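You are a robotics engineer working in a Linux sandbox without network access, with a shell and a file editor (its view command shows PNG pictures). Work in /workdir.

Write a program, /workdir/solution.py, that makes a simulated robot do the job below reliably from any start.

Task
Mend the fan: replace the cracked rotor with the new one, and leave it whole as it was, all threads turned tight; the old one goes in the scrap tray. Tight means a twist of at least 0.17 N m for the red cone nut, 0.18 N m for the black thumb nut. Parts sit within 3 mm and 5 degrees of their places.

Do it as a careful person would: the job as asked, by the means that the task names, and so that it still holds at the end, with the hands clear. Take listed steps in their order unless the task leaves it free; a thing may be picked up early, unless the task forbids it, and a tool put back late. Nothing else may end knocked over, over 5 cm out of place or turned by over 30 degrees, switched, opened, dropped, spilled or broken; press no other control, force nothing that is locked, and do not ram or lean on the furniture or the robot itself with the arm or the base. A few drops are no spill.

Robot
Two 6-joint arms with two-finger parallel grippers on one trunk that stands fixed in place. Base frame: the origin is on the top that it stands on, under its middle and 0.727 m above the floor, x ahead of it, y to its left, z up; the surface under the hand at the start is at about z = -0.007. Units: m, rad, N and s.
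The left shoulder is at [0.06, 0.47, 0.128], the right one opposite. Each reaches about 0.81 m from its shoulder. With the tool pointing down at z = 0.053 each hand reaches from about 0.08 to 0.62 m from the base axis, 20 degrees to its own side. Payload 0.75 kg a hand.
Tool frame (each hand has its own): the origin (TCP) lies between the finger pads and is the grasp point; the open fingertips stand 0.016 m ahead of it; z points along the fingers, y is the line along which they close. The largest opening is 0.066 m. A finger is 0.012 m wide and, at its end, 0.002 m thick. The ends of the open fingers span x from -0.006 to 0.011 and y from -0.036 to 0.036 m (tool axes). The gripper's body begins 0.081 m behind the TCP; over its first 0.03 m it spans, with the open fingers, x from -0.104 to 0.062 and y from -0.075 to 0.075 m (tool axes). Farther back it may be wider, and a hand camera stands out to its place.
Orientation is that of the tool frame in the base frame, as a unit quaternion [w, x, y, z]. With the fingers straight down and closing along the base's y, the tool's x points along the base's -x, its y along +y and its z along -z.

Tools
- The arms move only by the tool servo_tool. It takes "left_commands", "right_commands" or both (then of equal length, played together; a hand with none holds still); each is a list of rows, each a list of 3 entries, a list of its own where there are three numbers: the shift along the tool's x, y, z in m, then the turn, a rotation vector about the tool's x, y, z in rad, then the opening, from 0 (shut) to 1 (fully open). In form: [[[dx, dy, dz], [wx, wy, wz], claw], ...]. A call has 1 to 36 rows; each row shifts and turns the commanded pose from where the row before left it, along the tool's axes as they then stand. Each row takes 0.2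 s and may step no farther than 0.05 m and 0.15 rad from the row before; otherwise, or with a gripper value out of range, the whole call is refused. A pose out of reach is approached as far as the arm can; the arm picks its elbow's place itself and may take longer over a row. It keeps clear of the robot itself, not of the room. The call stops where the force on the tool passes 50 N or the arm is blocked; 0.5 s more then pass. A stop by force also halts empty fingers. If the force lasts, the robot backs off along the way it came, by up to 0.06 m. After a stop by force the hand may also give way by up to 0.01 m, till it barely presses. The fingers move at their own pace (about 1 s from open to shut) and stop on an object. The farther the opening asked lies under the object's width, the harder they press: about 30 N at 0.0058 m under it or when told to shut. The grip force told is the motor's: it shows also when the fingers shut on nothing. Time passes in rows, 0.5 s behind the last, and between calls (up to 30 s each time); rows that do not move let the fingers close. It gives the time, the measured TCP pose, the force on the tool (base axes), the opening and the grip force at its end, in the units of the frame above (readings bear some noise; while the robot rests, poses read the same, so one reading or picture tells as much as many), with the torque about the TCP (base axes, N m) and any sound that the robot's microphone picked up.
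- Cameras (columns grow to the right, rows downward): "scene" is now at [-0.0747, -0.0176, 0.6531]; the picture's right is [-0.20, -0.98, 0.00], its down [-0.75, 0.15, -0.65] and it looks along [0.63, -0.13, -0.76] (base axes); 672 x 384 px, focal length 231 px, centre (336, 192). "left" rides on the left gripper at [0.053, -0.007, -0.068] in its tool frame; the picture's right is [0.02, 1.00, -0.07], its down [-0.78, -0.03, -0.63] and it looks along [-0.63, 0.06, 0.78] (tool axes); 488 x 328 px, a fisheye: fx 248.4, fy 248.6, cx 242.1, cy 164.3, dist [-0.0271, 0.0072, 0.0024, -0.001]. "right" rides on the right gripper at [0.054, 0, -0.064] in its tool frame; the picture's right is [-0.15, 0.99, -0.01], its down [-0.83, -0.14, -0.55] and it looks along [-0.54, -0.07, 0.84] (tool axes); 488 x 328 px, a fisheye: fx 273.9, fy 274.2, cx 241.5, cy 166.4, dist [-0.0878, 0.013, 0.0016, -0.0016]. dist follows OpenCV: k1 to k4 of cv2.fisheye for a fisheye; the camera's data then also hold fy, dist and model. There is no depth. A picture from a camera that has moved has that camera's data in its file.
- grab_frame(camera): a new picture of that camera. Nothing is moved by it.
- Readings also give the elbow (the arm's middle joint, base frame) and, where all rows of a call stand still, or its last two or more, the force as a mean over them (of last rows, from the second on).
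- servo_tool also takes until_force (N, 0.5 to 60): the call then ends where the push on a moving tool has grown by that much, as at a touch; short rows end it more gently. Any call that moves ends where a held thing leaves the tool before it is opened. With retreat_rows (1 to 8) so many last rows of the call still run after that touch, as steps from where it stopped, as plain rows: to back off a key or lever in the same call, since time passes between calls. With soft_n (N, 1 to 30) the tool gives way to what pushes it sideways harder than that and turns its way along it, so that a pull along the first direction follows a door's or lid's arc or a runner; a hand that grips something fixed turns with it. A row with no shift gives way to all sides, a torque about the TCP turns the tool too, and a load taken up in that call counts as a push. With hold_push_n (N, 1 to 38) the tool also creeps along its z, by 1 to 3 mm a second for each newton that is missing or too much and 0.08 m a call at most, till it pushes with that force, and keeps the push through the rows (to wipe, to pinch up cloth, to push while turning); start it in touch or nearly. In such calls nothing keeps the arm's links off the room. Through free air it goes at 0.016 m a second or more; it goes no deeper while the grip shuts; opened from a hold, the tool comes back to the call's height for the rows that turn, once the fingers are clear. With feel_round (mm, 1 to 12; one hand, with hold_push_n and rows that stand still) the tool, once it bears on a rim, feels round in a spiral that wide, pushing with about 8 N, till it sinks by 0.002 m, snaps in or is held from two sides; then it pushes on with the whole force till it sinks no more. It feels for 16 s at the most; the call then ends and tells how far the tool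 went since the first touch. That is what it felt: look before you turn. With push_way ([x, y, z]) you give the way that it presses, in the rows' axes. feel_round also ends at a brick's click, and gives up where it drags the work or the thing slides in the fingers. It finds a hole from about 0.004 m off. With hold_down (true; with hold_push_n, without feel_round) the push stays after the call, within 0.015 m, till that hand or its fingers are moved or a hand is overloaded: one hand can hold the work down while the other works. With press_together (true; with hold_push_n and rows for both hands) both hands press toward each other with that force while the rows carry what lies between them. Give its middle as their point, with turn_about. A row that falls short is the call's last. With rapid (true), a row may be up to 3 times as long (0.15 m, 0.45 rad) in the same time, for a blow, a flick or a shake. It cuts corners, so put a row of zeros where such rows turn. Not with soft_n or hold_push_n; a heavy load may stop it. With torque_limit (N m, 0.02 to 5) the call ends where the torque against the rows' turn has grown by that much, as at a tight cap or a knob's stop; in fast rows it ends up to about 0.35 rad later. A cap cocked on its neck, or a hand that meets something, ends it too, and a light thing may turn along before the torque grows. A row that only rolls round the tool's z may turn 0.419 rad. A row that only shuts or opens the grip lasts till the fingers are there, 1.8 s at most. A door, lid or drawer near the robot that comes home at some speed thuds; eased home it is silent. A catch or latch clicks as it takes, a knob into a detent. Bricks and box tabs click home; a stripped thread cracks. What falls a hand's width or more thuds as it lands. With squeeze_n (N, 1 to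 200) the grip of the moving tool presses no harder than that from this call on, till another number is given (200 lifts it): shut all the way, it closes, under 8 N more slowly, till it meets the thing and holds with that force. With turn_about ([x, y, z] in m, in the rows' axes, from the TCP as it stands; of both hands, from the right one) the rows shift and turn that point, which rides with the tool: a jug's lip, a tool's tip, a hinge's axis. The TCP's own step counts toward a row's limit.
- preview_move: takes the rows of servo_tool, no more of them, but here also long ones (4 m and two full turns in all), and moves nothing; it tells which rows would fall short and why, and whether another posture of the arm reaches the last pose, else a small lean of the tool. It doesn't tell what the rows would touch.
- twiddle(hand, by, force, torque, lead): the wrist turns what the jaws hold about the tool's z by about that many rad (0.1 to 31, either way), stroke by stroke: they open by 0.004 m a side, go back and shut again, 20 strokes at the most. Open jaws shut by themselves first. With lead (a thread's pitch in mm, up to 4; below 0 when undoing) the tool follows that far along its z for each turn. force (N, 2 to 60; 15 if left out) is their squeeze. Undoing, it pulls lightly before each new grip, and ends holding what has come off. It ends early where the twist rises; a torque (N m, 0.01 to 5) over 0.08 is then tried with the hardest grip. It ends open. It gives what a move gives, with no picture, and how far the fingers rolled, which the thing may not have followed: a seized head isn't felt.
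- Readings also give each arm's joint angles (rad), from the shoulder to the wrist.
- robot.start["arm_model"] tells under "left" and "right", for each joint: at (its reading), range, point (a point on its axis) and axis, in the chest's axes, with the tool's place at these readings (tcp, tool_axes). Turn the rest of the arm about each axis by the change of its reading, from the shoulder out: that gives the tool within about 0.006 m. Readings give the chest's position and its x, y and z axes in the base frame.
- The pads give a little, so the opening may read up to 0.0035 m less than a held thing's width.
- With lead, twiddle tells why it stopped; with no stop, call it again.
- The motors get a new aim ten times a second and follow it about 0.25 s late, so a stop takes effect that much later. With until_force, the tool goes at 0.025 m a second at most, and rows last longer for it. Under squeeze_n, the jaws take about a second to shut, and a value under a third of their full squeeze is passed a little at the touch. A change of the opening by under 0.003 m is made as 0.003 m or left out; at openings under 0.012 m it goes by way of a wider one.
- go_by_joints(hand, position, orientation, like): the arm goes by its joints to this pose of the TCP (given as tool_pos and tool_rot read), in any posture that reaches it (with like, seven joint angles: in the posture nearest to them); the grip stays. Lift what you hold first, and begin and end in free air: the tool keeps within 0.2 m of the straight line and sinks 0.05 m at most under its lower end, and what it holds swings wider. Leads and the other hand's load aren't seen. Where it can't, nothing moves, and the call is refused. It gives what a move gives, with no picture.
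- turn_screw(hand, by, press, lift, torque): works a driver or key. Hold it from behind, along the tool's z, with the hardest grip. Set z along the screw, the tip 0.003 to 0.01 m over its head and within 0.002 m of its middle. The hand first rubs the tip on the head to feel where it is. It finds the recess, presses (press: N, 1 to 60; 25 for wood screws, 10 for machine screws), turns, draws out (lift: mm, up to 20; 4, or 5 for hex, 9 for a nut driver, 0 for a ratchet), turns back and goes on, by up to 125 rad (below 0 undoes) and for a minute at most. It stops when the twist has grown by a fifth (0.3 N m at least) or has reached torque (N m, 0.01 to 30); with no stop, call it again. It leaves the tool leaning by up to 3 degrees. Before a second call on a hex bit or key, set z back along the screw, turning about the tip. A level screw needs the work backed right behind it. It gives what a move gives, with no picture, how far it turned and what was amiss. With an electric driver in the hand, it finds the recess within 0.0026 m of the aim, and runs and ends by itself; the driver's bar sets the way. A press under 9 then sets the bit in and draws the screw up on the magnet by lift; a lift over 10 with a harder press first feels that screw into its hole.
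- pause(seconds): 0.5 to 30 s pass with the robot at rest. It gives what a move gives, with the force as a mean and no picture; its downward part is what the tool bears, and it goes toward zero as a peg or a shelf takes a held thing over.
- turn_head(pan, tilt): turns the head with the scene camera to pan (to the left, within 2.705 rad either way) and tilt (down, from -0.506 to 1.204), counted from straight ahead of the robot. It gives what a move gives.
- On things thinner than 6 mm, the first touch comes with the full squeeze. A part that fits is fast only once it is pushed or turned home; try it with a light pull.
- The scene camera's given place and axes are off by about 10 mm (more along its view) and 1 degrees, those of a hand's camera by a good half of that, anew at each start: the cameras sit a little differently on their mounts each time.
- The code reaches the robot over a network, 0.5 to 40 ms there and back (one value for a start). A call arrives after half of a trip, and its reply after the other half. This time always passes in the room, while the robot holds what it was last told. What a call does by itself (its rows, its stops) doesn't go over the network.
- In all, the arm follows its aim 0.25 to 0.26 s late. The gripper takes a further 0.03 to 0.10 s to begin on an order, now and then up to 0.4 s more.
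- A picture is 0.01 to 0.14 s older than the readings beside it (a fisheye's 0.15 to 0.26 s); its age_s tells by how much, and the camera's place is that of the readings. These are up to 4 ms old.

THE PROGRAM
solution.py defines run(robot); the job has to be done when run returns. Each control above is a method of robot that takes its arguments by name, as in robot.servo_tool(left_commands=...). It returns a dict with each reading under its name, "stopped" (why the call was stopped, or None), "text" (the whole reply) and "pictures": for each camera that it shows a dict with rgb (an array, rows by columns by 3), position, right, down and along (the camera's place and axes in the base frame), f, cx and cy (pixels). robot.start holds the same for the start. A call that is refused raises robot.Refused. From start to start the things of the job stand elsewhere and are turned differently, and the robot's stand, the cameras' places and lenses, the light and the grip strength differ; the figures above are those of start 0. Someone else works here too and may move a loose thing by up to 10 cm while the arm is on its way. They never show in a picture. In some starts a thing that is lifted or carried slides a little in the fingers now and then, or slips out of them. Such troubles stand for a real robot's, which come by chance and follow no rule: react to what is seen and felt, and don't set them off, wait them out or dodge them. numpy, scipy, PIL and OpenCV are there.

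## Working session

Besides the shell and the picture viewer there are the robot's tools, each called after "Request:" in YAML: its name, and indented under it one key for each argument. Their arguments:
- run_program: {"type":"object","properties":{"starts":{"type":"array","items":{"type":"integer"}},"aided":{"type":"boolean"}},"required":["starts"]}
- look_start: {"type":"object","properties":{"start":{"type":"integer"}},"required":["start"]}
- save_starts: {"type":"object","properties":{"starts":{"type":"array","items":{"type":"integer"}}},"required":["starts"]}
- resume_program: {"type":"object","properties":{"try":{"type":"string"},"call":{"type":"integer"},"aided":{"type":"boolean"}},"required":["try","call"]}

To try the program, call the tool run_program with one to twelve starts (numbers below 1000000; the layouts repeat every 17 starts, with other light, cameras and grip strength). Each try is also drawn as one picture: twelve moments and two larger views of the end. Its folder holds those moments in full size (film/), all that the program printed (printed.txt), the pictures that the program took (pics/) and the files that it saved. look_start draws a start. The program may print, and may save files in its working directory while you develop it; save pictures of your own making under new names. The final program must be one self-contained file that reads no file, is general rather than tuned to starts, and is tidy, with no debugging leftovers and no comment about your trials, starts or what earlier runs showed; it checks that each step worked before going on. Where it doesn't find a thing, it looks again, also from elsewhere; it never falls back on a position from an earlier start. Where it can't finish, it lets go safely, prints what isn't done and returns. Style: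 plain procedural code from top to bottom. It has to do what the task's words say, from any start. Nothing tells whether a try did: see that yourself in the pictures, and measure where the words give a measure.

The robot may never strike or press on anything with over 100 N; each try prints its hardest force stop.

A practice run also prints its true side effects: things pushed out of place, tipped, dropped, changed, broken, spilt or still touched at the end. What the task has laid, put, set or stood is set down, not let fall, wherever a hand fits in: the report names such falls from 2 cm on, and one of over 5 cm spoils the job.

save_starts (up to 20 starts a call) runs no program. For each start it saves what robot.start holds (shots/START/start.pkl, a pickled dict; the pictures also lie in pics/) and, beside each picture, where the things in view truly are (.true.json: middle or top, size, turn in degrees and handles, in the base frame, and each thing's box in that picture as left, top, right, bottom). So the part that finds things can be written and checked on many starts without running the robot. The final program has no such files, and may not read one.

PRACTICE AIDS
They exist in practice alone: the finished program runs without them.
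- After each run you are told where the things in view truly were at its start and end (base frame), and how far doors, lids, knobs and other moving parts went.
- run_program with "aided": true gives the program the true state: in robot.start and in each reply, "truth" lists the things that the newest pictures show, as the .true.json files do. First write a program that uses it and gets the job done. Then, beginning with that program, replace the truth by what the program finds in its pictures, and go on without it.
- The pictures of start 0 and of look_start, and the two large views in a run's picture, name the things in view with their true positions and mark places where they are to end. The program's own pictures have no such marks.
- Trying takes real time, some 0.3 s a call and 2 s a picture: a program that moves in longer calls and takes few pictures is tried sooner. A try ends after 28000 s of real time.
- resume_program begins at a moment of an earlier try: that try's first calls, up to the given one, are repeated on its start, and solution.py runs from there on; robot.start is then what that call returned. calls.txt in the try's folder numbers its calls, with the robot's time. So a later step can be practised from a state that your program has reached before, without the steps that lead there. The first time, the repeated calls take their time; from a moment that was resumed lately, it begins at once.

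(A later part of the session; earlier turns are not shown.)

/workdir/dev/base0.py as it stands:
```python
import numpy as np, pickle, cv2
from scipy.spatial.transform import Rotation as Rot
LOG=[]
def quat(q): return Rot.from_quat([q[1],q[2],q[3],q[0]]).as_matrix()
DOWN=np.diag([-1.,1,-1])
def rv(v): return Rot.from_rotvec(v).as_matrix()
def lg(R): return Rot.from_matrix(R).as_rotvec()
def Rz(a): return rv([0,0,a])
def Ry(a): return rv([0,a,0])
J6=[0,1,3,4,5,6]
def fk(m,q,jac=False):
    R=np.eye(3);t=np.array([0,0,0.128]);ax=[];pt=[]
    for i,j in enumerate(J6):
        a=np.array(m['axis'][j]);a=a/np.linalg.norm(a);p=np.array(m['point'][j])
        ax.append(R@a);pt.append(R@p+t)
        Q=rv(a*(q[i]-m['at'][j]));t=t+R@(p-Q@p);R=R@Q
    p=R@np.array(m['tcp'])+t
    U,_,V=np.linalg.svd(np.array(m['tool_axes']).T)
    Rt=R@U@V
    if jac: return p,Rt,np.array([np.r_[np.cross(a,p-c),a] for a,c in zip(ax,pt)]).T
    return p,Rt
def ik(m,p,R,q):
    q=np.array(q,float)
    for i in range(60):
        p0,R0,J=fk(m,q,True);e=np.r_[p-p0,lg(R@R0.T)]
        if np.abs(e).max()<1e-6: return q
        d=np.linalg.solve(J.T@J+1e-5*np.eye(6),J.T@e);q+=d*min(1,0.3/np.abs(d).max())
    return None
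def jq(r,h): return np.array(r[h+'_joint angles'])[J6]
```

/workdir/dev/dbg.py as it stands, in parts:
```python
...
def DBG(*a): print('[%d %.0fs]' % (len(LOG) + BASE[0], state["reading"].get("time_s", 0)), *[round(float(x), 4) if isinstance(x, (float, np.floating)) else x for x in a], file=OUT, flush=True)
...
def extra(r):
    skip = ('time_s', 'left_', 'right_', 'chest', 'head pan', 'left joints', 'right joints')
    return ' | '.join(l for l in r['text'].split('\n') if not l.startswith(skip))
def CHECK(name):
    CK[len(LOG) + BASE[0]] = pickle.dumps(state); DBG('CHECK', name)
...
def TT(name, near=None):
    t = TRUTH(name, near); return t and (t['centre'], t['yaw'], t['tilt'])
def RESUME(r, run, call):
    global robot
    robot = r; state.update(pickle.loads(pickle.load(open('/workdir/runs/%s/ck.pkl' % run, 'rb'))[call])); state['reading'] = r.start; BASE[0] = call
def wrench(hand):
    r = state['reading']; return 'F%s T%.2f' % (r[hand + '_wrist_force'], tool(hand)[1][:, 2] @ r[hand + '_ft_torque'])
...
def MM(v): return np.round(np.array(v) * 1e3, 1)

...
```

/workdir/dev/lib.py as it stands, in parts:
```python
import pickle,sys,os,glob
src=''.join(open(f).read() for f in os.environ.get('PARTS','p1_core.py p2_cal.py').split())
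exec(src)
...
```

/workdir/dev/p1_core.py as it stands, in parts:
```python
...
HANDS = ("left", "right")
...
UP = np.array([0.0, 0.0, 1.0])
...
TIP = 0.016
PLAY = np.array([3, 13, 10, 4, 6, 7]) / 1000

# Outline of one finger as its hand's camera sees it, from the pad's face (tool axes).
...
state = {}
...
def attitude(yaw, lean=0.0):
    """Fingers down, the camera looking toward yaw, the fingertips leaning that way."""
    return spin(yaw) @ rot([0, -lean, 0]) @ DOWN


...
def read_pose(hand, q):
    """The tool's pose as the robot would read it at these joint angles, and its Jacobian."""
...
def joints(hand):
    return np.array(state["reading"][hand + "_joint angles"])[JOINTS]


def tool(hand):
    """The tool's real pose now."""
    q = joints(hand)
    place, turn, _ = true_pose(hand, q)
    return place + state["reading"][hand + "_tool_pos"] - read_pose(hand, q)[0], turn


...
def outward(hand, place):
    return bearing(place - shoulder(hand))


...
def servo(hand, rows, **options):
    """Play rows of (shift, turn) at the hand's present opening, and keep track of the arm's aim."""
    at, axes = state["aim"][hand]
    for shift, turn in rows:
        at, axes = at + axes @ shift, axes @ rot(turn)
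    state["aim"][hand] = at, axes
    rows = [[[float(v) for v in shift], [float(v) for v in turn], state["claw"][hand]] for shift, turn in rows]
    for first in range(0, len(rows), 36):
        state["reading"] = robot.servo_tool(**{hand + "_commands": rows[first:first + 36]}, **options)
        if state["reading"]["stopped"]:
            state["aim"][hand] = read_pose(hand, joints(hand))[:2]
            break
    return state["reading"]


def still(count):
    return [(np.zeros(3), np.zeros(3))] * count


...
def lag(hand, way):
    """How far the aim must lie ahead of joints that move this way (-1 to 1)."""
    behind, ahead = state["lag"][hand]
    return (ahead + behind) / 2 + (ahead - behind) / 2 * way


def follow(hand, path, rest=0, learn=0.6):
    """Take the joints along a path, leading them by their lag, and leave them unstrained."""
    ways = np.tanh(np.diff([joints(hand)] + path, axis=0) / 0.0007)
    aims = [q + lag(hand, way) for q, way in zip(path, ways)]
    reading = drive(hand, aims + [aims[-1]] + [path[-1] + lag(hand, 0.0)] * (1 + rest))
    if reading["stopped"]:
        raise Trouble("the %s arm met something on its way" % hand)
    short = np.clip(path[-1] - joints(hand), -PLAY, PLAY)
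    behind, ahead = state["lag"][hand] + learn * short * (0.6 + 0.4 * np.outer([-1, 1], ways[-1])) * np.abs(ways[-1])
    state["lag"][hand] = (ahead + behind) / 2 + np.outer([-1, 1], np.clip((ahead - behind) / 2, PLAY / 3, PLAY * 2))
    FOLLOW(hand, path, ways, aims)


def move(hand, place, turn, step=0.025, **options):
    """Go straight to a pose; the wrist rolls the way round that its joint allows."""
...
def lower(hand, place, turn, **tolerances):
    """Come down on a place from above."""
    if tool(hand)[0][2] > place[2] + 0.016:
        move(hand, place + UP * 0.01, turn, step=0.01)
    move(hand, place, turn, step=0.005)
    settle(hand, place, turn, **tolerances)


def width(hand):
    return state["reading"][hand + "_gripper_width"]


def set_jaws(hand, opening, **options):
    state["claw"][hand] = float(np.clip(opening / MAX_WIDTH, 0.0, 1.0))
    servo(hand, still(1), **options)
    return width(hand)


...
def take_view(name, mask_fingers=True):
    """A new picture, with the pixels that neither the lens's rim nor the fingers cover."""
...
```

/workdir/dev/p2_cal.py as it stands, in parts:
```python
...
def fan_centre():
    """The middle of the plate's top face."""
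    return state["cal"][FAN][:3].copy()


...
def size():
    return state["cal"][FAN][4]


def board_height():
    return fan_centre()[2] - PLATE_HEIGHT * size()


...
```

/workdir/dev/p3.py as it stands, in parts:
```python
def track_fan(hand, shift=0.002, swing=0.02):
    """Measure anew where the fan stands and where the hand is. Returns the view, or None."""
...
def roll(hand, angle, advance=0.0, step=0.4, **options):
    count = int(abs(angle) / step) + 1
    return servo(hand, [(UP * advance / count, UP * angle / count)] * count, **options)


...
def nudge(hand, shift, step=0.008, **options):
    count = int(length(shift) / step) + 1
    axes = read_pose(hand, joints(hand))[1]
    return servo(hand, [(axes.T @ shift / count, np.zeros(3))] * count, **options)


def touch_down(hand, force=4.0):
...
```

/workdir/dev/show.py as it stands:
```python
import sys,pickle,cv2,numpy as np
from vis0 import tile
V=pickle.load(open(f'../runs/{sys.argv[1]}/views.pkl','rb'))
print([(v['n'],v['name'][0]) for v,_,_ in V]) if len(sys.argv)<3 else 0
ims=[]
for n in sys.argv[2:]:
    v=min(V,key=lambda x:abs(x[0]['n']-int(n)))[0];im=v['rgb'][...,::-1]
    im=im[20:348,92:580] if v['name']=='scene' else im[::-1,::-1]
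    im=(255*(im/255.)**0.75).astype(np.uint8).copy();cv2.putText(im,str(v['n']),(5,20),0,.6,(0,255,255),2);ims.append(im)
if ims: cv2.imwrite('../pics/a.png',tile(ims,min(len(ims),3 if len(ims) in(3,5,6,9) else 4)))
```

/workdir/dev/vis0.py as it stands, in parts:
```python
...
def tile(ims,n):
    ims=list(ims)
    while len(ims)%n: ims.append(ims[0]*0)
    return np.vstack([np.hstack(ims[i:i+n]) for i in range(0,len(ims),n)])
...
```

```bash
cd /workdir; cat runs/009_start0/dbg.txt | sed 's/  */ /g; s/\. / /g; s/\.\]/]/g' | cut -c1-170 | head -100
```

```text
[1 3s] way [-1 -1 1 1 1 -1] lag [ 4 6 -1 -8 10 1] err [ 7 19 -11 -12 4 8]
[2 7s] way [ 1 1 -1 0.2 1 -1 ] lag [ -1 -14 15 13 -6 -8] err [ -4 -27 25 12 -12 -1]
[2 7s] over [-0.9 2.3 6.4] [-18 3 -0] F[4.6, -7.1, 3.9] T-0.03
[3 9s] way [-0.9 -1 1 1 -1 -0.8] lag [ -7 -38 17 16 -8 -9] err [ -4 -24 6 12 -1 -3]
[3 9s] down [-0.8 1.5 10.1] [-22 2 0] F[5.5, -10.0, 1.9] T-0.04
[4 10s] way [-1 -1 1 1 -1 -1] lag [ -9 -33 5 16 -8 -11] err [ -4 -11 -9 9 -1 -3]
[4 10s] down [ 1.1 -1.2 8 ] [-22 -2 1] F[-0.7, 1.5, -1.7] T-0.07
[5 11s] way [-1 -1 -1 1 1 -0.9] lag [ -9 -27 -8 15 -2 -8] err [-2 1 -4 6 -4 1]
[6 13s] way [-1 -0.8 -1 1 -0.7 0.9] lag [-10 -25 -10 19 -6 2] err [-2 -1 -3 8 1 -4]
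[7 14s] way [-1 -0.4 -1 1 1 -1 ] lag [-10 -20 -6 18 -4 -11] err [-2 -0 3 4 -4 -0]
[7 14s] settled [ 0.1 -0.1 -0.1] [-14 4 1] F[1.5, -2.0, 0.3] T-0.03
[8 17s] rested [ 0.1 -0.1 -0.1] [-14 4 1] F[0.3, -1.2, 0.1] T-0.04
[9 18s] way [-1 -0 0.1 0.8 -1 -1 ] lag [-12 -14 2 16 -11 -12] err [-2 -0 0 3 -3 -1]
[10 20s] way [-1 -0 0.4 1 -1 -1 ] lag [-12 -13 5 19 -13 -10] err [-2 -0 0 3 -4 0]
[11 21s] way [-1 -0 0.2 1 -1 0.2] lag [ -8 -14 8 15 -18 -1] err [ 4 -0 5 -3 -6 0]
[12 22s] way [ 0.8 0.3 1 1 -1 -1 ] lag [-0 -9 8 20 -6 -6] err [ 1 0 -1 4 9 4]
[13 23s] way [ 0.7 -0 0.8 1 1 1 ] lag [ -0 -13 5 20 -5 3] err [ 1 -0 -2 3 -2 -2]
[14 24s] way [ 0.5 -0.1 -0.9 1 -1 -1 ] lag [ -2 -16 -7 17 -9 -9] err [ 0 -0 -1 -2 3 -0]
[14 24s] shift [-0.3 0.4 0.4] [-1 -3 -0] F[0.0, -1.6, -0.4] T-0.04
[15 25s] way [ 0.9 -0.4 -0.5 0.9 1 0.8] lag [ 2 -20 3 16 -2 3] err [ 1 -0 7 -0 1 1]
[16 27s] way [ 0.8 0.1 1 -0.8 1 0.4] lag [ 1 -12 5 6 -5 1] err [ 1 0 -3 2 -2 0]
[17 28s] way [ 1 -0.3 -0.8 1 -1 0.9] lag [ 3 -19 -3 16 -10 4] err [ 1 -0 2 -2 1 1]
[17 28s] shift [-0.2 -0 -0.5] [-12 -12 -0] F[-1.2, 2.4, -1.4] T-0.02
[18 29s] way [ 1 0 0.8 0.3 -1 1 ] lag [ 0 -13 10 14 -16 4] err [-2 0 5 2 -6 -0]
[18 29s] shift [ 0.1 -0.1 -1.3] [-7 -7 2] F[-3.2, 6.8, -3.3] T0.00
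[20 33s] rolled [-0.4 -0 0.4] [-4 -4 14] F[0.7, -2.6, 0.6] T0.05
[21 34s] way [ 0.6 1 -1 -0.7 1 1 ] lag [ -0 -4 7 7 -13 11] err [ 1 -6 11 2 -8 6]
[21 34s] up [-0.7 -0 0.4] [-3 0 5] F[-4.1, 8.2, -4.0] T-0.00 [[-10.0, -30.0, 2.0, 4.0, -14.0, -8.0], [2.0, -1.0, 10.0, 17.0, -9.0, 8.0]]
[22 36s] way [ 1 1 -1 0.6 1 1 ] lag [-5 -4 0 17 -7 4] err [-7 -3 -1 2 2 -4]
[22 36s] over [3.1 1.1 1.8] [-3 1 2] F[-1.0, 3.2, -1.6] T-0.02
[23 38s] way [-1 -1 1 0.5 -1 -0.9] lag [-11 -32 2 17 -7 -6] err [-2 -2 -7 2 7 1]
[23 38s] down [0.1 0.2 3.1] [-3 1 3] F[1.7, -4.7, 1.3] T0.08
[24 40s] way [-0.7 -1 1 0.9 -1 0.9] lag [ -9 -28 -2 20 -3 6] err [ 0 3 -8 2 8 1]
[24 40s] down [-0.1 -0.1 0.9] [2 3 1] F[0.2, 0.1, -1.0] T0.06
[24 40s] settled [-0.1 -0.1 0.9] [2 3 1] F[0.2, 0.1, -1.0] T0.06
[25 43s] rested [-0.3 -0.5 0.9] [-0 2 1] F[0.0, -1.9, 1.0] T0.04
[26 44s] way [-1 -0.1 -1 -1 -1 -0.9] lag [ -9 -18 -6 13 -5 -7] err [ 2 -0 -2 8 4 -0]
[27 45s] way [ 0.9 -0.1 -1 1 1 -0.9] lag [ 0 -18 -7 22 3 -8] err [ 1 -0 -2 2 6 -1]
[28 46s] way [ 0.6 -0.2 -1 1 1 -1 ] lag [ -1 -19 -8 16 2 -9] err [ 0 -0 -2 -4 2 -2]
[29 48s] way [ 0.2 -0.1 -1 -1 1 -1 ] lag [ -3 -18 -9 12 2 -7] err [ 0 -0 -2 4 0 2]
[30 49s] way [ 0.6 -0.1 -1 1 -0.3 1 ] lag [ -1 -18 -4 19 -7 2] err [ 0 -0 5 0 -3 -5]
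[30 49s] shift [-0.2 -0.2 -1 ] [ 7 2 -5] F[-0.6, -0.4, -1.4] T0.01
[31 50s] way [ 1 0.1 1 1 1 -1 ] lag [ 2 -15 2 18 -3 -4] err [ 2 0 -1 -2 -4 4]
[32 51s] way [ 1 -0.1 -0.8 -0.9 -1 1 ] lag [ 3 -18 -6 14 -6 8] err [ 2 -0 -1 4 1 4]
[33 52s] way [ 1 -0.1 0.1 1 1 1 ] lag [ 2 -18 2 18 -8 8] err [-1 -0 3 -0 -8 1]
[34 53s] way [ 0.6 0.1 1 -1 -1 1 ] lag [ 1 -15 11 11 -18 5] err [ 0 0 9 -0 -10 -2]
[35 54s] way [ 0.7 0.5 1 -0.6 -1 -1 ] lag [ -1 -10 10 12 -4 -10] err [-1 0 3 -0 7 -4]
[36 56s] way [ 0.1 0.3 1 -1 1 -1 ] lag [ -3 -12 8 9 -5 -7] err [ 0 0 -1 -2 -2 1]
[36 56s] shift [ 0.7 0 -0.4] [-6 -5 1] F[-1.8, 4.1, -1.6] T0.01
[37 57s] way [ 0.6 0.2 0.7 -1 -1 1 ] lag [ 0 -14 7 9 -7 5] err [ 0 0 1 -0 1 -1]
[38 58s] way [ 0.8 0.2 0.9 -0.2 -0.1 -0.4] lag [ 2 -15 2 15 1 -4] err [ 1 -1 -6 2 7 -0]
[39 59s] way [ 0.6 -0.3 -1 0.9 1 -0.7] lag [ 1 -21 -13 19 2 -6] err [ 0 -0 -8 1 6 -1]
[40 60s] way [ 0.5 -0.5 -1 0.8 1 -0.8] lag [ -0 -24 -11 16 -1 -7] err [ 0 -0 -1 -2 -0 -1]
[41 62s] way [ 0.5 -0.2 -1 -1 0.3 -0.7] lag [ 0 -19 -10 13 -2 -7] err [ 0 -0 -0 4 0 -1]
[42 63s] way [ 0.7 -0.1 -1 1 0.9 -0.6] lag [ 2 -18 -12 21 5 -6] err [ 1 -0 -2 3 6 -0]
[42 63s] shift [-0.6 0.8 0.7] [ 6 4 -1] F[3.1, -8.0, 1.2] T0.00
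[44 66s] rolled [-0.1 -0.4 -0.3] [2 1 9] F[-1.8, 4.8, -2.2] T0.06
[45 68s] way [ 0.2 1 -1 0 1 1 ] lag [ -1 -18 16 18 -12 9] err [ 0 -15 28 2 -14 4]
[45 68s] up [-0.6 1.6 -0.5] [-2 1 3] F[3.3, -7.8, 3.9] T0.05 [[-9.0, -31.0, -6.0, 12.0, -7.0, -8.0], [3.0, -11.0, 5.0, 20.0, -1.0, 7.0]]
[46 71s] way [-1 1 -1 0.3 1 1 ] lag [-4 -2 -2 15 -2 8] err [ 4 9 4 -2 -1 1]
[46 71s] over [-0.8 -1.4 -5.6] [10 6 -2] F[1.8, -2.1, 1.4] T-0.04
[47 72s] gbj [ 0.7 0 -4.5] [17 -2 2] F[0.7, -0.3, 0.7] T-0.05 
[48 74s] way [ 0.7 -1 1 -1 -1 0.7] lag [ 6 -36 -13 -2 6 8] err [ 4 -6 -19 -14 14 2]
[48 74s] down [0.5 0.1 8.7] [ 0 -18 -1] F[6.6, -8.2, 1.9] T0.03
[49 75s] way [ 1 -1 1 -1 -1 1] lag [ 9 -32 -9 -5 -3 11] err [ 4 2 -10 -14 2 2]
[49 75s] down [ 1.7 -0.7 1.7] [ 4 -15 -1] F[-3.8, 6.0, -2.0] T0.01
[50 76s] way [ 1 -0.3 -1 -1 -1 -0.3] lag [ 5 -24 -9 -1 2 -2] err [-0 -0 0 -8 5 -0]
[51 77s] way [ 0.9 -0.2 -1 -1 1 1 ] lag [ 7 -23 -11 -2 5 11] err [ 1 -1 -2 -7 3 1]
[52 79s] way [ 0.9 -0.2 -1 -1 1 1 ] lag [ 7 -22 -11 -3 1 11] err [ 1 1 -0 -5 -3 0]
[53 80s] way [ 0.9 -0.1 -0.9 -1 -1 0.1] lag [ 4 -21 -9 -8 -1 2] err [-2 -1 2 -8 1 -2]
[54 81s] way [-0.8 0.1 1 -1 1 -0.8] lag [ -5 -17 -6 -3 -1 -4] err [-1 1 -3 -2 -4 1]
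[55 82s] way [-0.9 -0.1 -1 -1 -1 0.8] lag [ -6 -21 -2 -3 -6 6] err [-1 -0 8 -1 -4 -3]
[55 82s] settled [-0.6 0.8 -2.5] [ 6 5 -2] F[1.4, -1.1, 1.2] T-0.06
[56 86s] rested [-0.6 0.8 -2.5] [ 6 5 -2] F[1.0, -2.2, 1.4] T-0.02
[57 87s] way [-1 0.6 1 -1 -1 -1 ] lag [ -5 -12 -10 -4 1 -8] err [ 1 -0 -9 -1 6 -0]
[58 88s] way [-0.6 -0.4 -1 0.7 1 -1 ] lag [ -4 -24 -9 5 -2 -4] err [-0 1 2 -6 -4 3]
[59 89s] way [-0.7 -0 -1 -1 -1 1 ] lag [ -4 -20 -12 -3 -5 7] err [-1 -0 -2 0 -1 -4]
[60 90s] way [-0.1 0 -0.9 -0.1 -0.9 -1 ] lag [ -1 -19 -11 1 -7 -4] err [-0 0 -0 -3 -3 2]
[61 91s] way [-0.7 0.2 0.5 -1 -1 0.9] lag [ -5 -17 -6 -7 -7 6] err [-1 0 0 -4 -1 -2]
[62 92s] way [-0.3 0.2 0.7 -1 -1 -1 ] lag [ -2 -17 -4 -7 0 -6] err [-0 0 1 -2 7 -1]
[62 92s] shift [-0.7 1.3 0.1] [13 8 -1] F[4.5, -3.7, 1.8] T0.00
[63 94s] way [ 0.3 -0.2 0.1 -0.9 1 -0.8] lag [ 2 -22 -8 -9 -0 -5] err [ 0 -0 -1 -4 -1 0]
[64 95s] way [-0.5 -0.1 -0.8 -1 -1 -0.7] lag [ -4 -21 -11 -7 3 -4] err [-0 -0 -1 0 6 -1]
[65 96s] way [ 0.3 -0.2 -0.9 0.6 1 0.1] lag [ 2 -23 -12 7 7 2] err [ 0 -1 -1 0 4 0]
[66 97s] way [ 0.3 -0.2 -0.8 0.5 1 0 ] lag [ 1 -21 -12 6 -0 1] err [ 0 1 -1 0 -6 0]
[67 98s] way [ 0.1 -0.1 -0.7 0.2 -1 -0.2] lag [ 0 -21 -4 0 -3 -1] err [ 0 -0 7 -3 -1 -0]
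[68 100s] way [-0.2 0.4 1 -1 -0.3 -0.4] lag [ -2 -14 0 -4 -7 -2] err [-0 0 3 2 -6 -0]
[68 100s] shift [-0.1 -0.6 -1.9] [-6 -3 -0] F[-4.1, 4.1, -1.4] T0.01
[69 101s] way [ 1 0.4 1 1 -1 1 ] lag [ 5 -13 -3 7 -9 8] err [-0 0 -2 -2 -6 1]
[70 102s] way [-0.7 0.1 0.6 -1 -1 0.3] lag [ -5 -18 -4 -4 -10 1] err [-1 0 0 2 -3 -2]
[71 103s] way [ 0.1 0.1 0.7 1 -1 -0.9] lag [ -0 -19 -1 5 -5 -4] err [ 0 -1 3 -3 4 2]
[72 104s] way [-0.1 0.1 0.8 -1 1 1 ] lag [ -1 -17 0 -4 -8 6] err [-0 1 3 1 -9 -1]
[73 105s] way [ 0.1 0.3 1 0.2 -1 -0.9] lag [ -0 -15 -2 2 -7 -6] err [ 0 0 -2 0 0 -1]
[73 105s] shift [-0.1 -0.1 -0.1] [ 1 1 -1] F[-0.9, 2.1, -0.7] T0.05
[75 110s] rolled [ 0.4 -0.2 0.6] [-0 -0 2] F[0.9, -0.4, -1.0] T0.05
[76 111s] way [-0.2 1 -1 0 1 0.6] lag [-2 -7 -8 1 -5 1] err [-0 -1 1 0 -2 -3]
[76 111s] up [ 0.6 -0.3 -0.1] [-2 -2 -2] F[-5.7, 6.5, -3.8] T0.01 [[-7.0, -33.0, -9.0, -4.0, -8.0, -6.0], [5.0, -7.0, -1.0, 6.0, -4.0, 6.0]]
[77 114s] way [-1 -1 1 0 1 -1] lag [-15 -19 -2 1 6 -12] err [-8 14 -1 0 10 -6]
[77 114s] over [ 1.2 2.1 -2.8] [16 16 3] F[1.0, -1.5, 1.2] T-0.05
[78 116s] way [-1 1 1 -0 -1 -0.9] lag [-9 -2 1 -1 -7 -8] err [-1 3 3 -2 -0 1]
```

```bash
cd /workdir/dev; python3 show.py 008_start9; python3 show.py 007_start9; tail -22 ../runs/008_start9/dbg.txt | cut -c1-220
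```

```text
[(151, 'l'), (158, 'l'), (163, 'l'), (209, 'l'), (215, 'l'), (218, 'l'), (229, 'l'), (233, 'l'), (240, 'l'), (243, 'l'), (245, 'l'), (249, 'l'), (252, 'l'), (254, 'l'), (256, 'l'), (258, 'l'), (260, 'l'), (262, 'l'), (264, 'l'), (266, 'l'), (268, 'l'), (270, 'l')]
[(4, 'l'), (7, 'l'), (11, 'r'), (14, 'r'), (16, 'r'), (18, 'r'), (20, 'r'), (22, 'r'), (24, 'r'), (27, 'l'), (29, 'l'), (31, 'l'), (33, 'l'), (35, 'l'), (38, 'l'), (53, 'l'), (63, 'l'), (64, 's'), (71, 'l'), (79, 'l'), (81, 'l'), (87, 'l'), (89, 'l'), (95, 'l'), (97, 'l'), (103, 'l'), (105, 'l'), (111, 'l'), (113, 'l'), (119, 'l'), (121, 'l'), (127, 'l'), (129, 'l'), (135, 'l'), (137, 'l'), (143, 'l'), (145, 'l'), (147, 'l')]
[229 311s] ([0.296, 0.017, 0.043], -29.0, 0) ([0.295, 0.016, 0.127], -28.0, 1)
[229 311s] CHECK guard up
[235 319s] touch [351.3 267.8  41.8] F[0.3, 0.2, 3.4] T0.09
[236 320s] touch [351.3 267.8  41.7] F[-3.7, 2.7, 13.3] T0.08
[237 321s] unl [ 1.  -2.1 -2.1] F[-1.4, 1.2, 2.2] T0.02
[238 322s] open [ 1.2 -1.4 -2.2]
[240 323s] [0.35  0.27  0.044] ([0.352, 0.267, 0.021], 23.0, 0)
[243 327s] track left 0.8987 71.0 0.7119 [-0.1  0.4  0.   0.5 -0. ] [0.  0.2 0. ]
[245 329s] track left 0.9167 66.0 0.625 [ 0.3 -0.1 -0.   0.1  0.1] [0.3 0.  0.1]
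[250 333s] [0.2 0.2 0.6] 0.0273 ([0.296, 0.017, 0.067], -29.0, 0) ([0.299, 0.016, 0.044], -29.0, 0) ([0.296, 0.017, 0.043], -29.0, 0)
[250 333s] CHECK at red
[252 334s] -0.1 0.049 F[0.7, -0.1, 3.1] T0.33  ([0.296, 0.017, 0.067], -24.0, 0) ([0.299, 0.016, 0.044], -29.0, 0) ([0.296, 0.017, 0.043], -29.0, 0)
[254 335s] -0.1 0.145 F[2.7, -3.2, 6.3] T0.26  ([0.296, 0.017, 0.067], -18.0, 0) ([0.299, 0.016, 0.044], -29.0, 0) ([0.296, 0.017, 0.043], -29.0, 0)
[256 336s] -0.1 0.248 F[-1.6, 4.1, 3.9] T0.21  ([0.296, 0.017, 0.067], -13.0, 0) ([0.299, 0.016, 0.044], -29.0, 0) ([0.296, 0.017, 0.043], -29.0, 0)
[258 336s] -0.1 0.347 F[1.4, -0.1, 5.3] T0.16  ([0.296, 0.017, 0.067], -7.0, 0) ([0.299, 0.016, 0.044], -29.0, 0) ([0.296, 0.017, 0.043], -29.0, 0)
[260 337s] 0.4 -0.017 F[1.1, -2.4, 1.4] T-0.33  ([0.296, 0.017, 0.067], -28.0, 0) ([0.299, 0.016, 0.044], -29.0, 0) ([0.296, 0.017, 0.043], -29.0, 0)
[262 338s] 0.1 -0.112 F[-1.0, 0.1, 3.0] T-0.50  ([0.296, 0.017, 0.067], -29.0, 0) ([0.299, 0.016, 0.044], -29.0, 0) ([0.296, 0.017, 0.043], -29.0, 0)
[264 339s] 0.1 -0.216 F[-1.5, 1.5, 6.3] T-0.44  ([0.296, 0.017, 0.067], -29.0, 0) ([0.299, 0.016, 0.044], -29.0, 0) ([0.296, 0.017, 0.043], -29.0, 0)
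[266 339s] 0.1 -0.307 F[-3.4, 5.5, 7.7] T-0.70  ([0.296, 0.017, 0.067], -29.0, 0) ([0.299, 0.016, 0.044], -29.0, 0) ([0.296, 0.017, 0.043], -29.0, 0)
[268 340s] 0.1 -0.389 F[-2.7, 5.5, 6.0] T-1.26  ([0.299, 0.018, 0.067], -31.0, 0) ([0.301, 0.017, 0.044], -31.0, 0) ([0.299, 0.018, 0.043], -31.0, 0)
[270 341s] 0.1 -0.494 F[-0.3, 5.5, 7.3] T-1.36  ([0.303, 0.019, 0.067], -35.0, 0) ([0.305, 0.018, 0.044], -34.0, 0) ([0.303, 0.019, 0.043], -35.0, 0)
[270 341s] real 504 cpu 2
```

```bash
cd /workdir/dev; python3 show.py 007_start9 11 16 18; cp ../pics/a.png ../pics/b.png; python3 show.py 008_start9 229 243 245; python3 -c "
import cv2,numpy as np
cv2.imwrite('../pics/a.png',np.vstack([cv2.imread('../pics/a.png'),cv2.imread('../pics/b.png')]))"
```

```text
(no output)
```

View /workdir/pics/a.png

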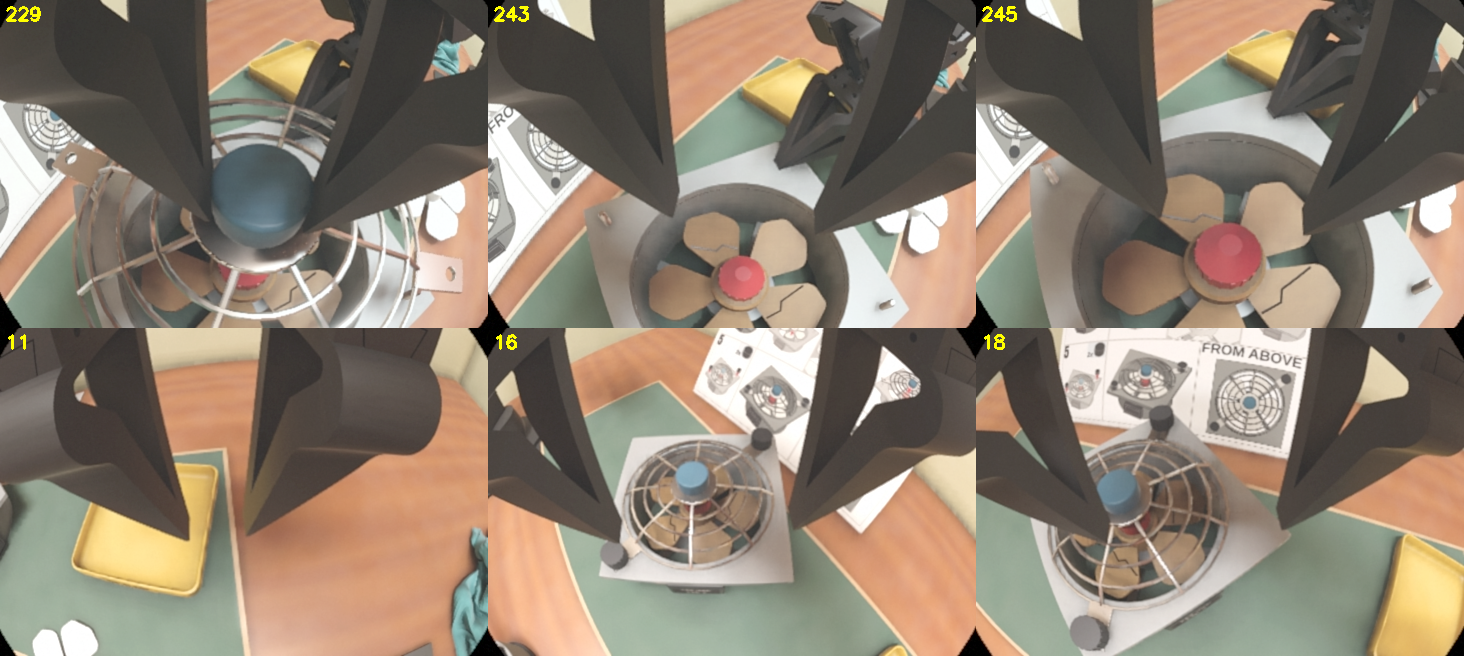

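```bash
cd /workdir/dev; python3 - <<'E'
s=open('p1_core.py').read()
s=s.replace("PLAY = np.array([3, 13, 10, 4, 6, 7]) / 1000\n","""
# How far the aim of each joint lies from its reading: at rest, and either way before it moves.
SAG = np.array([0, -18, -3, 0, -3, 0]) / 1000
PLAY = np.array([4, 13, 5, 4, 3, 6]) / 1000
""")
s=s.replace('''state["aim"][hand] = read_pose(hand, joints(hand))[:2]''','''state["aim"][hand] = read_pose(hand, joints(hand) + lag(hand, 0.0))[:2]''')
s=s.replace("learn=0.6","learn=0.4")
open('p1_core.py','w').write(s)
E
cat > x6.py <<'E'
def run(r):
    RESUME(r,'008_start9',250);h='left';k=size()
    state['lag']={x:SAG+np.outer([-1,1],PLAY) for x in HANDS};state['aim']={x:read_pose(x,joints(x)+SAG)[:2] for x in HANDS}
    p,R=tool(h)
    roll(h,-2.8);take_view(h);DBG(MM(tool(h)[0]-p),wrench(h),TT('red cone nut'))
    for i in range(14):
        set_jaws(h,0.04);roll(h,5.7);w=set_jaws(h,0);r=roll(h,-5.7,-0.001);DBG('turned',w,MM(tool(h)[0]-p),wrench(h),extra(r))
        r=nudge(h,UP*0.012);take_view(h);DBG('pull',MM(tool(h)[0]-p),wrench(h),extra(r),TT('red cone nut'))
        if TT('red cone nut')[0][2]>0.067+0.016: break
        nudge(h,-UP*0.012)
    move(h,p+UP*0.03,tool(h)[1]);move(h,p+UP*0.04,R,rest=1);take_view(h);CHECK('red off')
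    g=np.r_[0.22,0.16,board_height()+0.021];G=attitude(outward(h,g))
    move(h,p+UP*0.09,R);move(h,np.r_[g[:2],0.165],G);move(h,g+UP*0.02,G);move(h,g+UP*0.003,G,step=.005);touch_down(h);nudge(h,UP*0.006);set_jaws(h,0.05)
    move(h,g+UP*0.04,G,rest=1);take_view(h);DBG(g,TT('red cone nut'));move(h,np.r_[g[:2],0.165],G)
    set_jaws(h,0.055);move(h,p+UP*0.09,R);move(h,p+UP*0.04,R,rest=1);track_fan(h)
    c=fan_centre()+UP*(-0.0133*k-0.007+TIP)
    move(h,c+UP*0.02,R,rest=1);track_fan(h)
    lower(h,c,R);take_view(h);DBG(MM(tool(h)[0]-c),wrench(h));CHECK('at rotor');touch_down(h);DBG(MM(tool(h)[0]-c));nudge(h,UP*0.012);DBG(MM(tool(h)[0]-c));DBG(set_jaws(h,0),MM(tool(h)[0]-c))
    for i in range(10):
        r=nudge(h,UP*0.005);DBG('lift',MM(tool(h)[0]-c),wrench(h),width(h),extra(r))
    servo(h,still(1));take_view(h);DBG(TT('cracked rotor'),TT('exhaust fan frame'));CHECK('rotor up')
E
cat p1_core.py p2_cal.py p3.py x6.py dbg.py > ../solution.py; sed -n '248,252p' ../runs/008_start9/calls.txt | cut -c1-150
```

```text
248 332.5 s servo_tool
249 332.5 s grab_frame
250 333.4 s servo_tool
251 334.1 s servo_tool
252 334.1 s grab_frame
```

Request:
resume_program:
  try: "008_start9"
  call: 250
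  aided: true

```text
start 9: the program ran to its end; ended at 547 s after 147 calls; force stops 0; side effects: vent frame is still touched; vent cone was turned back after it was tightened; picture: runs/010_start9/film.png
truly, at the start (base frame, m): exhaust fan frame middle [0.352, 0.068, 0.043], turned -34.0 degrees; new rotor middle [0.172, -0.177, 0.014], turned -88.0 degrees; wire guard middle [0.352, 0.068, 0.087], turned -34.0 degrees; red cone nut middle [0.352, 0.068, 0.067], turned -34.0 degrees; black thumb nut middle [0.253, 0.048, 0.08], turned -34.0 degrees; black thumb nut middle [0.451, 0.088, 0.08], turned -34.0 degrees; cracked rotor middle [0.354, 0.067, 0.044], turned -34.0 degrees; scrap tray top [0.359, -0.265, 0.006], turned 80.0 degrees; scrap tray middle [0.359, -0.265, 0.013], turned -100.0 degrees; fan repair board middle [0.313, 0.024, -0.002], turned -88.0 degrees; exhaust fan leaflet middle [0.594, 0.144, 0.12], turned -85.0 degrees
truly, at the end (base frame, m): exhaust fan frame middle [0.335, 0.017, 0.043], turned -56.0 degrees; new rotor middle [0.171, -0.177, 0.014], turned -88.0 degrees; wire guard middle [0.351, 0.267, 0.021], turned 23.0 degrees; red cone nut middle [0.335, 0.017, 0.069], turned 60.0 degrees; black thumb nut middle [0.218, 0.221, 0.01], turned -100.0 degrees; black thumb nut middle [0.221, 0.278, 0.01], turned -105.0 degrees; cracked rotor middle [0.336, 0.015, 0.044], turned -54.0 degrees; fan repair board middle [0.312, 0.025, -0.002], turned -88.0 degrees; scrap tray middle [0.358, -0.264, 0.013], turned -100.0 degrees; exhaust fan leaflet middle [0.594, 0.144, 0.12], turned -85.0 degrees
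```

```bash
cd /workdir; cat runs/010_start9/dbg.txt | sed 's/  */ /g' | cut -c1-200; cat runs/010_start9/printed.txt
```

```text
[252 335s] [ 0.2 -0.8 0.5] F[2.0, 0.6, 6.7] T0.11 ([0.296, 0.017, 0.067], 131.0, 0)
[256 345s] turned 0.0271 [-19.9 0.5 -3.1] F[-8.1, 7.7, 8.3] T0.16 
[258 346s] pull [-13.1 3.4 -1.6] F[-5.4, 9.5, -8.7] T0.09 ([0.283, 0.017, 0.069], 64.0, 1)
[263 356s] turned 0.0271 [-12.1 0.5 -2.5] F[-5.8, 8.0, -0.8] T0.09 
[265 357s] pull [-10.1 1.6 -1.7] F[-5.1, 6.0, -12.8] T0.10 ([0.286, 0.019, 0.07], -51.0, 1)
[270 367s] turned 0.0 [-2.6 3.1 -0.6] F[-3.2, 6.5, -0.1] T0.05 
[272 368s] pull [-2.6 2.6 6.7] F[-1.0, 4.1, -2.2] T0.04 ([0.329, 0.017, 0.069], -49.0, 0)
[277 378s] turned 0.0 [-4.3 -0.5 2.7] F[-2.3, 3.8, 0.0] T0.07 
[279 379s] pull [-4.8 1.4 6.8] F[-2.0, 2.5, -1.8] T0.02 ([0.329, 0.017, 0.069], 25.0, 0)
[284 390s] turned 0.0 [-4.5 0.2 2.3] F[-1.4, 3.0, 0.7] T0.06 
[286 391s] pull [-5. 1.3 7.1] F[-2.5, 3.5, -1.4] T0.09 ([0.335, 0.017, 0.069], 60.0, 0)
[291 401s] turned 0.0 [-3.2 -0. 3.4] F[-1.7, 2.9, -1.3] T0.04 
[293 402s] pull [-4.1 2.2 7.3] F[-2.3, 3.3, -2.8] T0.05 ([0.335, 0.017, 0.069], 60.0, 0)
[298 413s] turned 0.0 [-2.9 -1.1 5.5] F[-0.7, 2.0, -0.1] T0.10 
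[300 414s] pull [-3.6 0.6 10.9] F[-2.6, 4.4, -2.5] T0.07 ([0.335, 0.017, 0.069], 60.0, 0)
[305 424s] turned 0.0 [-3.7 0.3 6.8] F[-2.3, 5.8, -1.8] T0.09 
[307 425s] pull [-4.2 1.1 11. ] F[-1.3, 4.0, -3.0] T0.07 ([0.335, 0.017, 0.069], 60.0, 0)
[312 435s] turned 0.0 [-3.2 0.2 7.7] F[-3.4, 6.2, -0.6] T0.06 
[314 436s] pull [-3.5 1.4 14.5] F[-1.7, 4.5, -2.1] T0.07 ([0.335, 0.017, 0.069], 60.0, 0)
[319 447s] turned 0.0 [-2.9 0.2 9.2] F[-2.4, 5.6, -1.1] T0.09 
[321 448s] pull [-3.3 1.3 14.1] F[-2.3, 3.3, -2.2] T0.08 ([0.335, 0.017, 0.069], 60.0, 0)
[326 459s] turned 0.0 [-2.9 -0.5 11.2] F[-0.7, 2.8, -1.3] T0.04 
[328 460s] pull [-3.7 0.8 15.7] F[-1.6, 3.0, -2.9] T0.06 ([0.335, 0.017, 0.069], 60.0, 0)
[333 471s] turned 0.0 [-2.4 -0.5 12. ] F[-2.8, 5.3, -1.0] T0.06 
[335 472s] pull [-2.8 0.6 18.2] F[-1.6, 4.7, -1.9] T0.07 ([0.335, 0.017, 0.069], 60.0, 0)
[340 483s] turned 0.0 [-2.6 -0.7 12.9] F[-1.7, 1.2, -0.7] T0.01 
[342 484s] pull [-3.8 0.9 17.5] F[-2.0, 2.4, -2.2] T0.04 ([0.335, 0.017, 0.069], 60.0, 0)
[347 494s] turned 0.0 [-2.3 -1.2 15.8] F[-1.6, 3.2, -0.4] T0.05 
[349 495s] pull [-3.3 0.4 20.8] F[-0.4, 3.1, -2.3] T0.05 ([0.335, 0.017, 0.069], 60.0, 0)
[353 503s] CHECK red off
[358 511s] touch [219. 160.1 30.3] F[1.6, -2.0, 0.6] T0.01
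[359 512s] touch [219.4 159.3 28.9] F[0.9, -0.2, 3.5] T0.02
[360 513s] touch [219.1 160.2 23.9] F[-0.8, -0.2, 1.4] T0.10
[361 514s] touch [219.3 159.7 20.8] F[0.5, -0.2, 2.7] T0.08
[362 514s] touch [219.1 160.1 18.3] F[0.1, 0.1, 9.1] T0.01
[366 519s] [0.22 0.16 0.0238] ([0.335, 0.017, 0.069], 60.0, 0)
[371 525s] track left 0.1667 13.0 0.4231 [ 2.8 -1.7 0. 4. -0.1] [ 0.2 0.1 -0.5]
[373 527s] track left 0.1639 10.0 0.3256 [ 1.6 -1.5 0. 3.3 -0.3] [ 0.3 0. -0.4]
[382 537s] [-0. 1.5 10.6] F[0.2, 0.2, 13.5] T-0.13
[382 537s] CHECK at rotor
[383 537s] touch [296.1 20. 75.6] F[1.0, -0.1, 16.3] T-0.13
[383 537s] [ 0. 1.5 10.7]
[384 538s] [ 0.2 1.7 10.7]
[385 540s] 0.0 [-1.6 3.8 8.6]
[386 540s] lift [-3. 6.1 8.4] F[-2.9, 4.1, -0.6] T-0.05 0.0 
[387 541s] lift [-3.1 6.4 11.2] F[-2.5, 5.1, -0.5] T-0.06 0.0 
[388 542s] lift [-3.1 6.6 13.3] F[-1.9, 3.6, -1.5] T-0.03 0.0 
[389 542s] lift [-2.9 6.2 17.3] F[-0.5, 3.6, -3.3] T-0.05 0.0 
[390 543s] lift [-3.3 6.7 19.8] F[-1.6, 2.0, -1.8] T0.00 0.0 
[391 544s] lift [-3.2 6.9 22.9] F[-0.8, 1.0, -2.8] T-0.06 0.0 
[392 544s] lift [-3.1 7.1 26.3] F[-0.1, 1.0, -4.7] T-0.05 0.0 
[393 545s] lift [-3.7 7.9 30.1] F[-0.1, 0.8, -2.3] T-0.00 0.0 
[394 546s] lift [-3.5 7.4 35.3] F[0.0, -0.2, -3.4] T-0.01 0.0 
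[395 547s] lift [-3.2 6.7 40.8] F[-0.2, -0.2, -2.6] T-0.03 0.0 
[397 547s] ([0.336, 0.015, 0.044], -54.0, 0) ([0.335, 0.017, 0.043], -56.0, 0)
[397 547s] CHECK rotor up
[397 547s] real 488 cpu 2
```

```bash
cd /workdir/dev; cat > lg.py <<'E'
import pickle,sys,numpy as np
L=pickle.load(open(f'../runs/{sys.argv[1]}/log.pkl','rb'));N=len(open(f'../runs/{sys.argv[1]}/calls.txt').read().strip().split('\n'));base=N-len(L)
for i in range(int(sys.argv[2]),int(sys.argv[3])+1):
    n,k,r=L[i-base-1]
    if n=='grab_frame': print(i,n);continue
    h=sys.argv[4] if len(sys.argv)>4 else 'left' if 'left_commands' in k or k.get('hand')=='left' else 'right';c=k.get(h+'_commands')
    print(i,h[0],len(c) if c else n,c and (np.sum([x[0] for x in c],0)*1e3).round(1).tolist(),c and np.sum([x[1] for x in c],0).round(2).tolist(),r[h+'_tool_pos'],'q',np.array(r[h+'_joint angles'])[[0,1,3,4,5,6]].tolist(),'F',r[h+'_wrist_force'],r[h+'_ft_torque'][2],'w',r[h+'_gripper_width'],r['stopped'] or '')
E
python3 lg.py 010_start9 251 272; python3 lg.py 010_start9 251 258 right; python3 show.py 010_start9 252 258 265 272; python3 -c "
import pickle;print(pickle.load(open('../shots/9/start.pkl','rb'))['arm_model']['left']['range'])"
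```

```text
251 l 7 [0.0, 0.0, 0.0] [0.0, 0.0, -2.8] [0.2952, 0.0178, 0.0787] q [1.082, 0.597, 1.189, 0.024, 1.361, 2.749] F [2.0, 0.6, 6.7] -0.11 w 0.0273 
252 grab_frame
253 l 1 [0.0, 0.0, 0.0] [0.0, 0.0, 0.0] [0.2954, 0.0187, 0.0785] q [1.082, 0.597, 1.189, 0.021, 1.365, 2.756] F [-2.2, 3.3, -0.9] -0.05 w 0.0403 
254 l 15 [0.0, 0.0, 0.0] [0.0, 0.0, 5.7] [0.2951, 0.0204, 0.0747] q [1.08, 0.604, 1.192, 0.023, 1.368, -2.925] F [0.9, -1.5, 1.5] 0.1 w 0.0406 
255 l 1 [0.0, 0.0, 0.0] [0.0, 0.0, 0.0] [0.3004, 0.0238, 0.0748] q [1.07, 0.604, 1.192, 0.017, 1.37, -2.934] F [1.4, 1.0, 3.4] 0.07 w 0.0271 
256 l 15 [0.0, 0.0, -1.0] [0.0, 0.0, -5.7] [0.275, 0.019, 0.0752] q [1.11, 0.6, 1.197, 0.04, 1.401, 2.747] F [-8.1, 7.7, 8.3] -0.16 w 0.0272 
257 l 2 [-0.5, 0.7, -12.0] [0.0, 0.0, 0.0] [0.2818, 0.022, 0.0767] q [1.1, 0.599, 1.194, 0.031, 1.403, 2.756] F [-5.4, 9.5, -8.7] -0.08 w 0.0271 
258 grab_frame
259 l 2 [0.5, -0.6, 12.0] [0.0, 0.0, 0.0] [0.2857, 0.0235, 0.0764] q [1.091, 0.6, 1.194, 0.028, 1.401, 2.756] F [-4.2, 6.5, 7.6] -0.07 w 0.0271 
260 l 1 [0.0, 0.0, 0.0] [0.0, 0.0, 0.0] [0.2905, 0.0187, 0.076] q [1.089, 0.6, 1.194, 0.026, 1.368, 2.756] F [-0.4, 1.8, 0.3] -0.02 w 0.0401 
261 l 15 [0.0, 0.0, 0.0] [0.0, 0.0, 5.7] [0.297, 0.0246, 0.0745] q [1.075, 0.602, 1.197, 0.019, 1.377, -2.92] F [-2.2, 6.8, -1.4] 0.12 w 0.0405 
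262 l 1 [0.0, 0.0, 0.0] [0.0, 0.0, 0.0] [0.3024, 0.0273, 0.0744] q [1.065, 0.602, 1.197, 0.014, 1.375, -2.932] F [1.1, 6.4, 0.4] 0.1 w 0.0271 
263 l 15 [0.0, 0.0, -1.0] [0.0, 0.0, -5.7] [0.2828, 0.0191, 0.0758] q [1.1, 0.6, 1.196, 0.031, 1.386, 2.747] F [-5.8, 8.0, -0.8] -0.08 w 0.0269 
264 l 2 [-0.3, 0.5, -12.0] [0.0, 0.0, 0.0] [0.2848, 0.0202, 0.0766] q [1.096, 0.604, 1.185, 0.028, 1.398, 2.756] F [-5.1, 6.0, -12.8] -0.1 w 0.0269 
265 grab_frame
266 l 2 [0.4, -0.5, 12.0] [0.0, 0.0, 0.0] [0.2857, 0.0204, 0.0765] q [1.094, 0.604, 1.185, 0.028, 1.4, 2.756] F [-4.3, 7.1, 0.6] -0.07 w 0.0269 
267 l 1 [0.0, 0.0, 0.0] [0.0, 0.0, 0.0] [0.2902, 0.0196, 0.0762] q [1.087, 0.604, 1.185, 0.028, 1.384, 2.758] F [-3.7, 5.7, -0.3] -0.04 w 0.04 
268 l 15 [0.0, 0.0, 0.0] [0.0, 0.0, 5.7] [0.3019, 0.0314, 0.0744] q [1.061, 0.604, 1.194, 0.016, 1.398, -2.915] F [-1.3, 11.0, 1.7] 0.38 w 0.0411 
269 l 1 [0.0, 0.0, 0.0] [0.0, 0.0, 0.0] [0.2912, 0.021, 0.074] q [1.087, 0.602, 1.197, 0.023, 1.372, -2.932] F [-2.3, 4.1, -1.5] 0.07 w 0.0 
270 l 15 [0.0, 0.0, -1.0] [0.0, 0.0, -5.7] [0.2924, 0.0217, 0.0776] q [1.082, 0.599, 1.19, 0.026, 1.382, 2.751] F [-3.2, 6.5, -0.1] -0.05 w 0.0 
271 l 2 [-0.2, 0.4, -12.0] [0.0, 0.0, 0.0] [0.2923, 0.0212, 0.0849] q [1.082, 0.599, 1.166, 0.026, 1.414, 2.758] F [-1.0, 4.1, -2.2] -0.04 w 0.0 
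272 grab_frame
251 r servo_tool None None [0.3124, -0.0774, 0.0819] q [0.998, 0.134, 2.251, -0.01, -0.188, 1.583] F [-1.0, 0.2, 7.4] 0.04 w 0.0 
252 grab_frame
253 r servo_tool None None [0.3124, -0.0774, 0.0819] q [0.998, 0.134, 2.251, -0.01, -0.188, 1.585] F [-1.3, 0.3, 7.4] 0.04 w 0.0 
254 r servo_tool None None [0.3095, -0.0765, 0.082] q [1.005, 0.133, 2.253, -0.01, -0.188, 1.585] F [-2.1, -0.1, 7.8] 0.02 w 0.0 
255 r servo_tool None None [0.3095, -0.0765, 0.082] q [1.005, 0.133, 2.253, -0.01, -0.188, 1.585] F [-1.5, -0.6, 7.6] 0.03 w 0.0 
256 r servo_tool None None [0.3189, -0.0815, 0.0817] q [0.983, 0.134, 2.251, -0.002, -0.188, 1.587] F [1.4, -1.9, 7.5] -0.12 w 0.0 
257 r servo_tool None None [0.3165, -0.0801, 0.0816] q [0.99, 0.134, 2.251, 0.0, -0.188, 1.587] F [-0.2, -1.6, 9.9] -0.03 w 0.0 
258 grab_frame
[[-3.05433, 3.05433], [-1.81514, 1.22173], [0.0, 0.0], [0.03491, 3.10669], [-3.05433, 3.05433], [-1.8326, 2.19911], [-3.05433, 3.05433]]
```

View /workdir/pics/a.png

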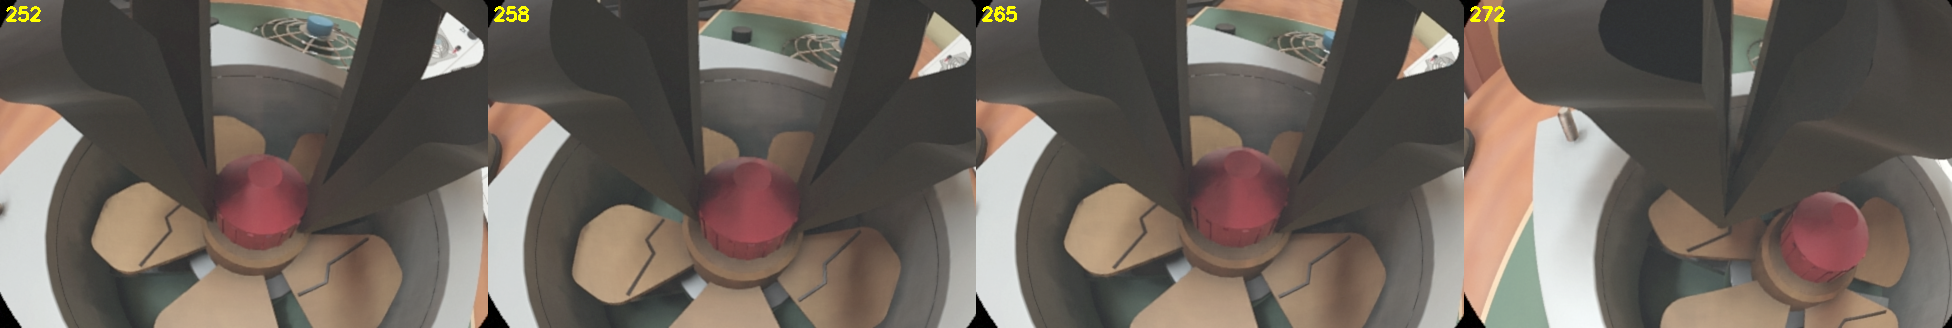

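```bash
cd /workdir/dev; cat > zoom.py <<'E'
import sys,pickle,cv2,numpy as np
from vis0 import tile
ims=[];C={}
for a in sys.argv[1:]:
    run,n,x,y,h=a.split(',');x,y,h=int(x),int(y),int(h)
    import glob;run=glob.glob(f'../runs/{run}*')[0]
    if run not in C: C[run]=pickle.load(open(f'{run}/views.pkl','rb'))
    v=min(C[run],key=lambda e:abs(e[0]['n']-int(n)))[0];im=v['rgb'][...,::-1]
    if v['name']!='scene': im=im[::-1,::-1]
    im=cv2.getRectSubPix(im.copy(),(2*h,2*h),(x,y));im=cv2.resize((255*(im/255.)**0.65).astype(np.uint8),(480,480),interpolation=cv2.INTER_CUBIC);cv2.putText(im,str(v['n']),(5,20),0,.6,(0,255,255),2);ims.append(im)
cv2.imwrite('../pics/a.png',tile(ims,min(3,len(ims))))
E
python3 zoom.py 007,71,260,200,80 007,147,260,200,80 008,215,250,240,90 008,240,244,200,200 008,249,260,200,80 008,245,430,280,45
```

```text
(no output)
```

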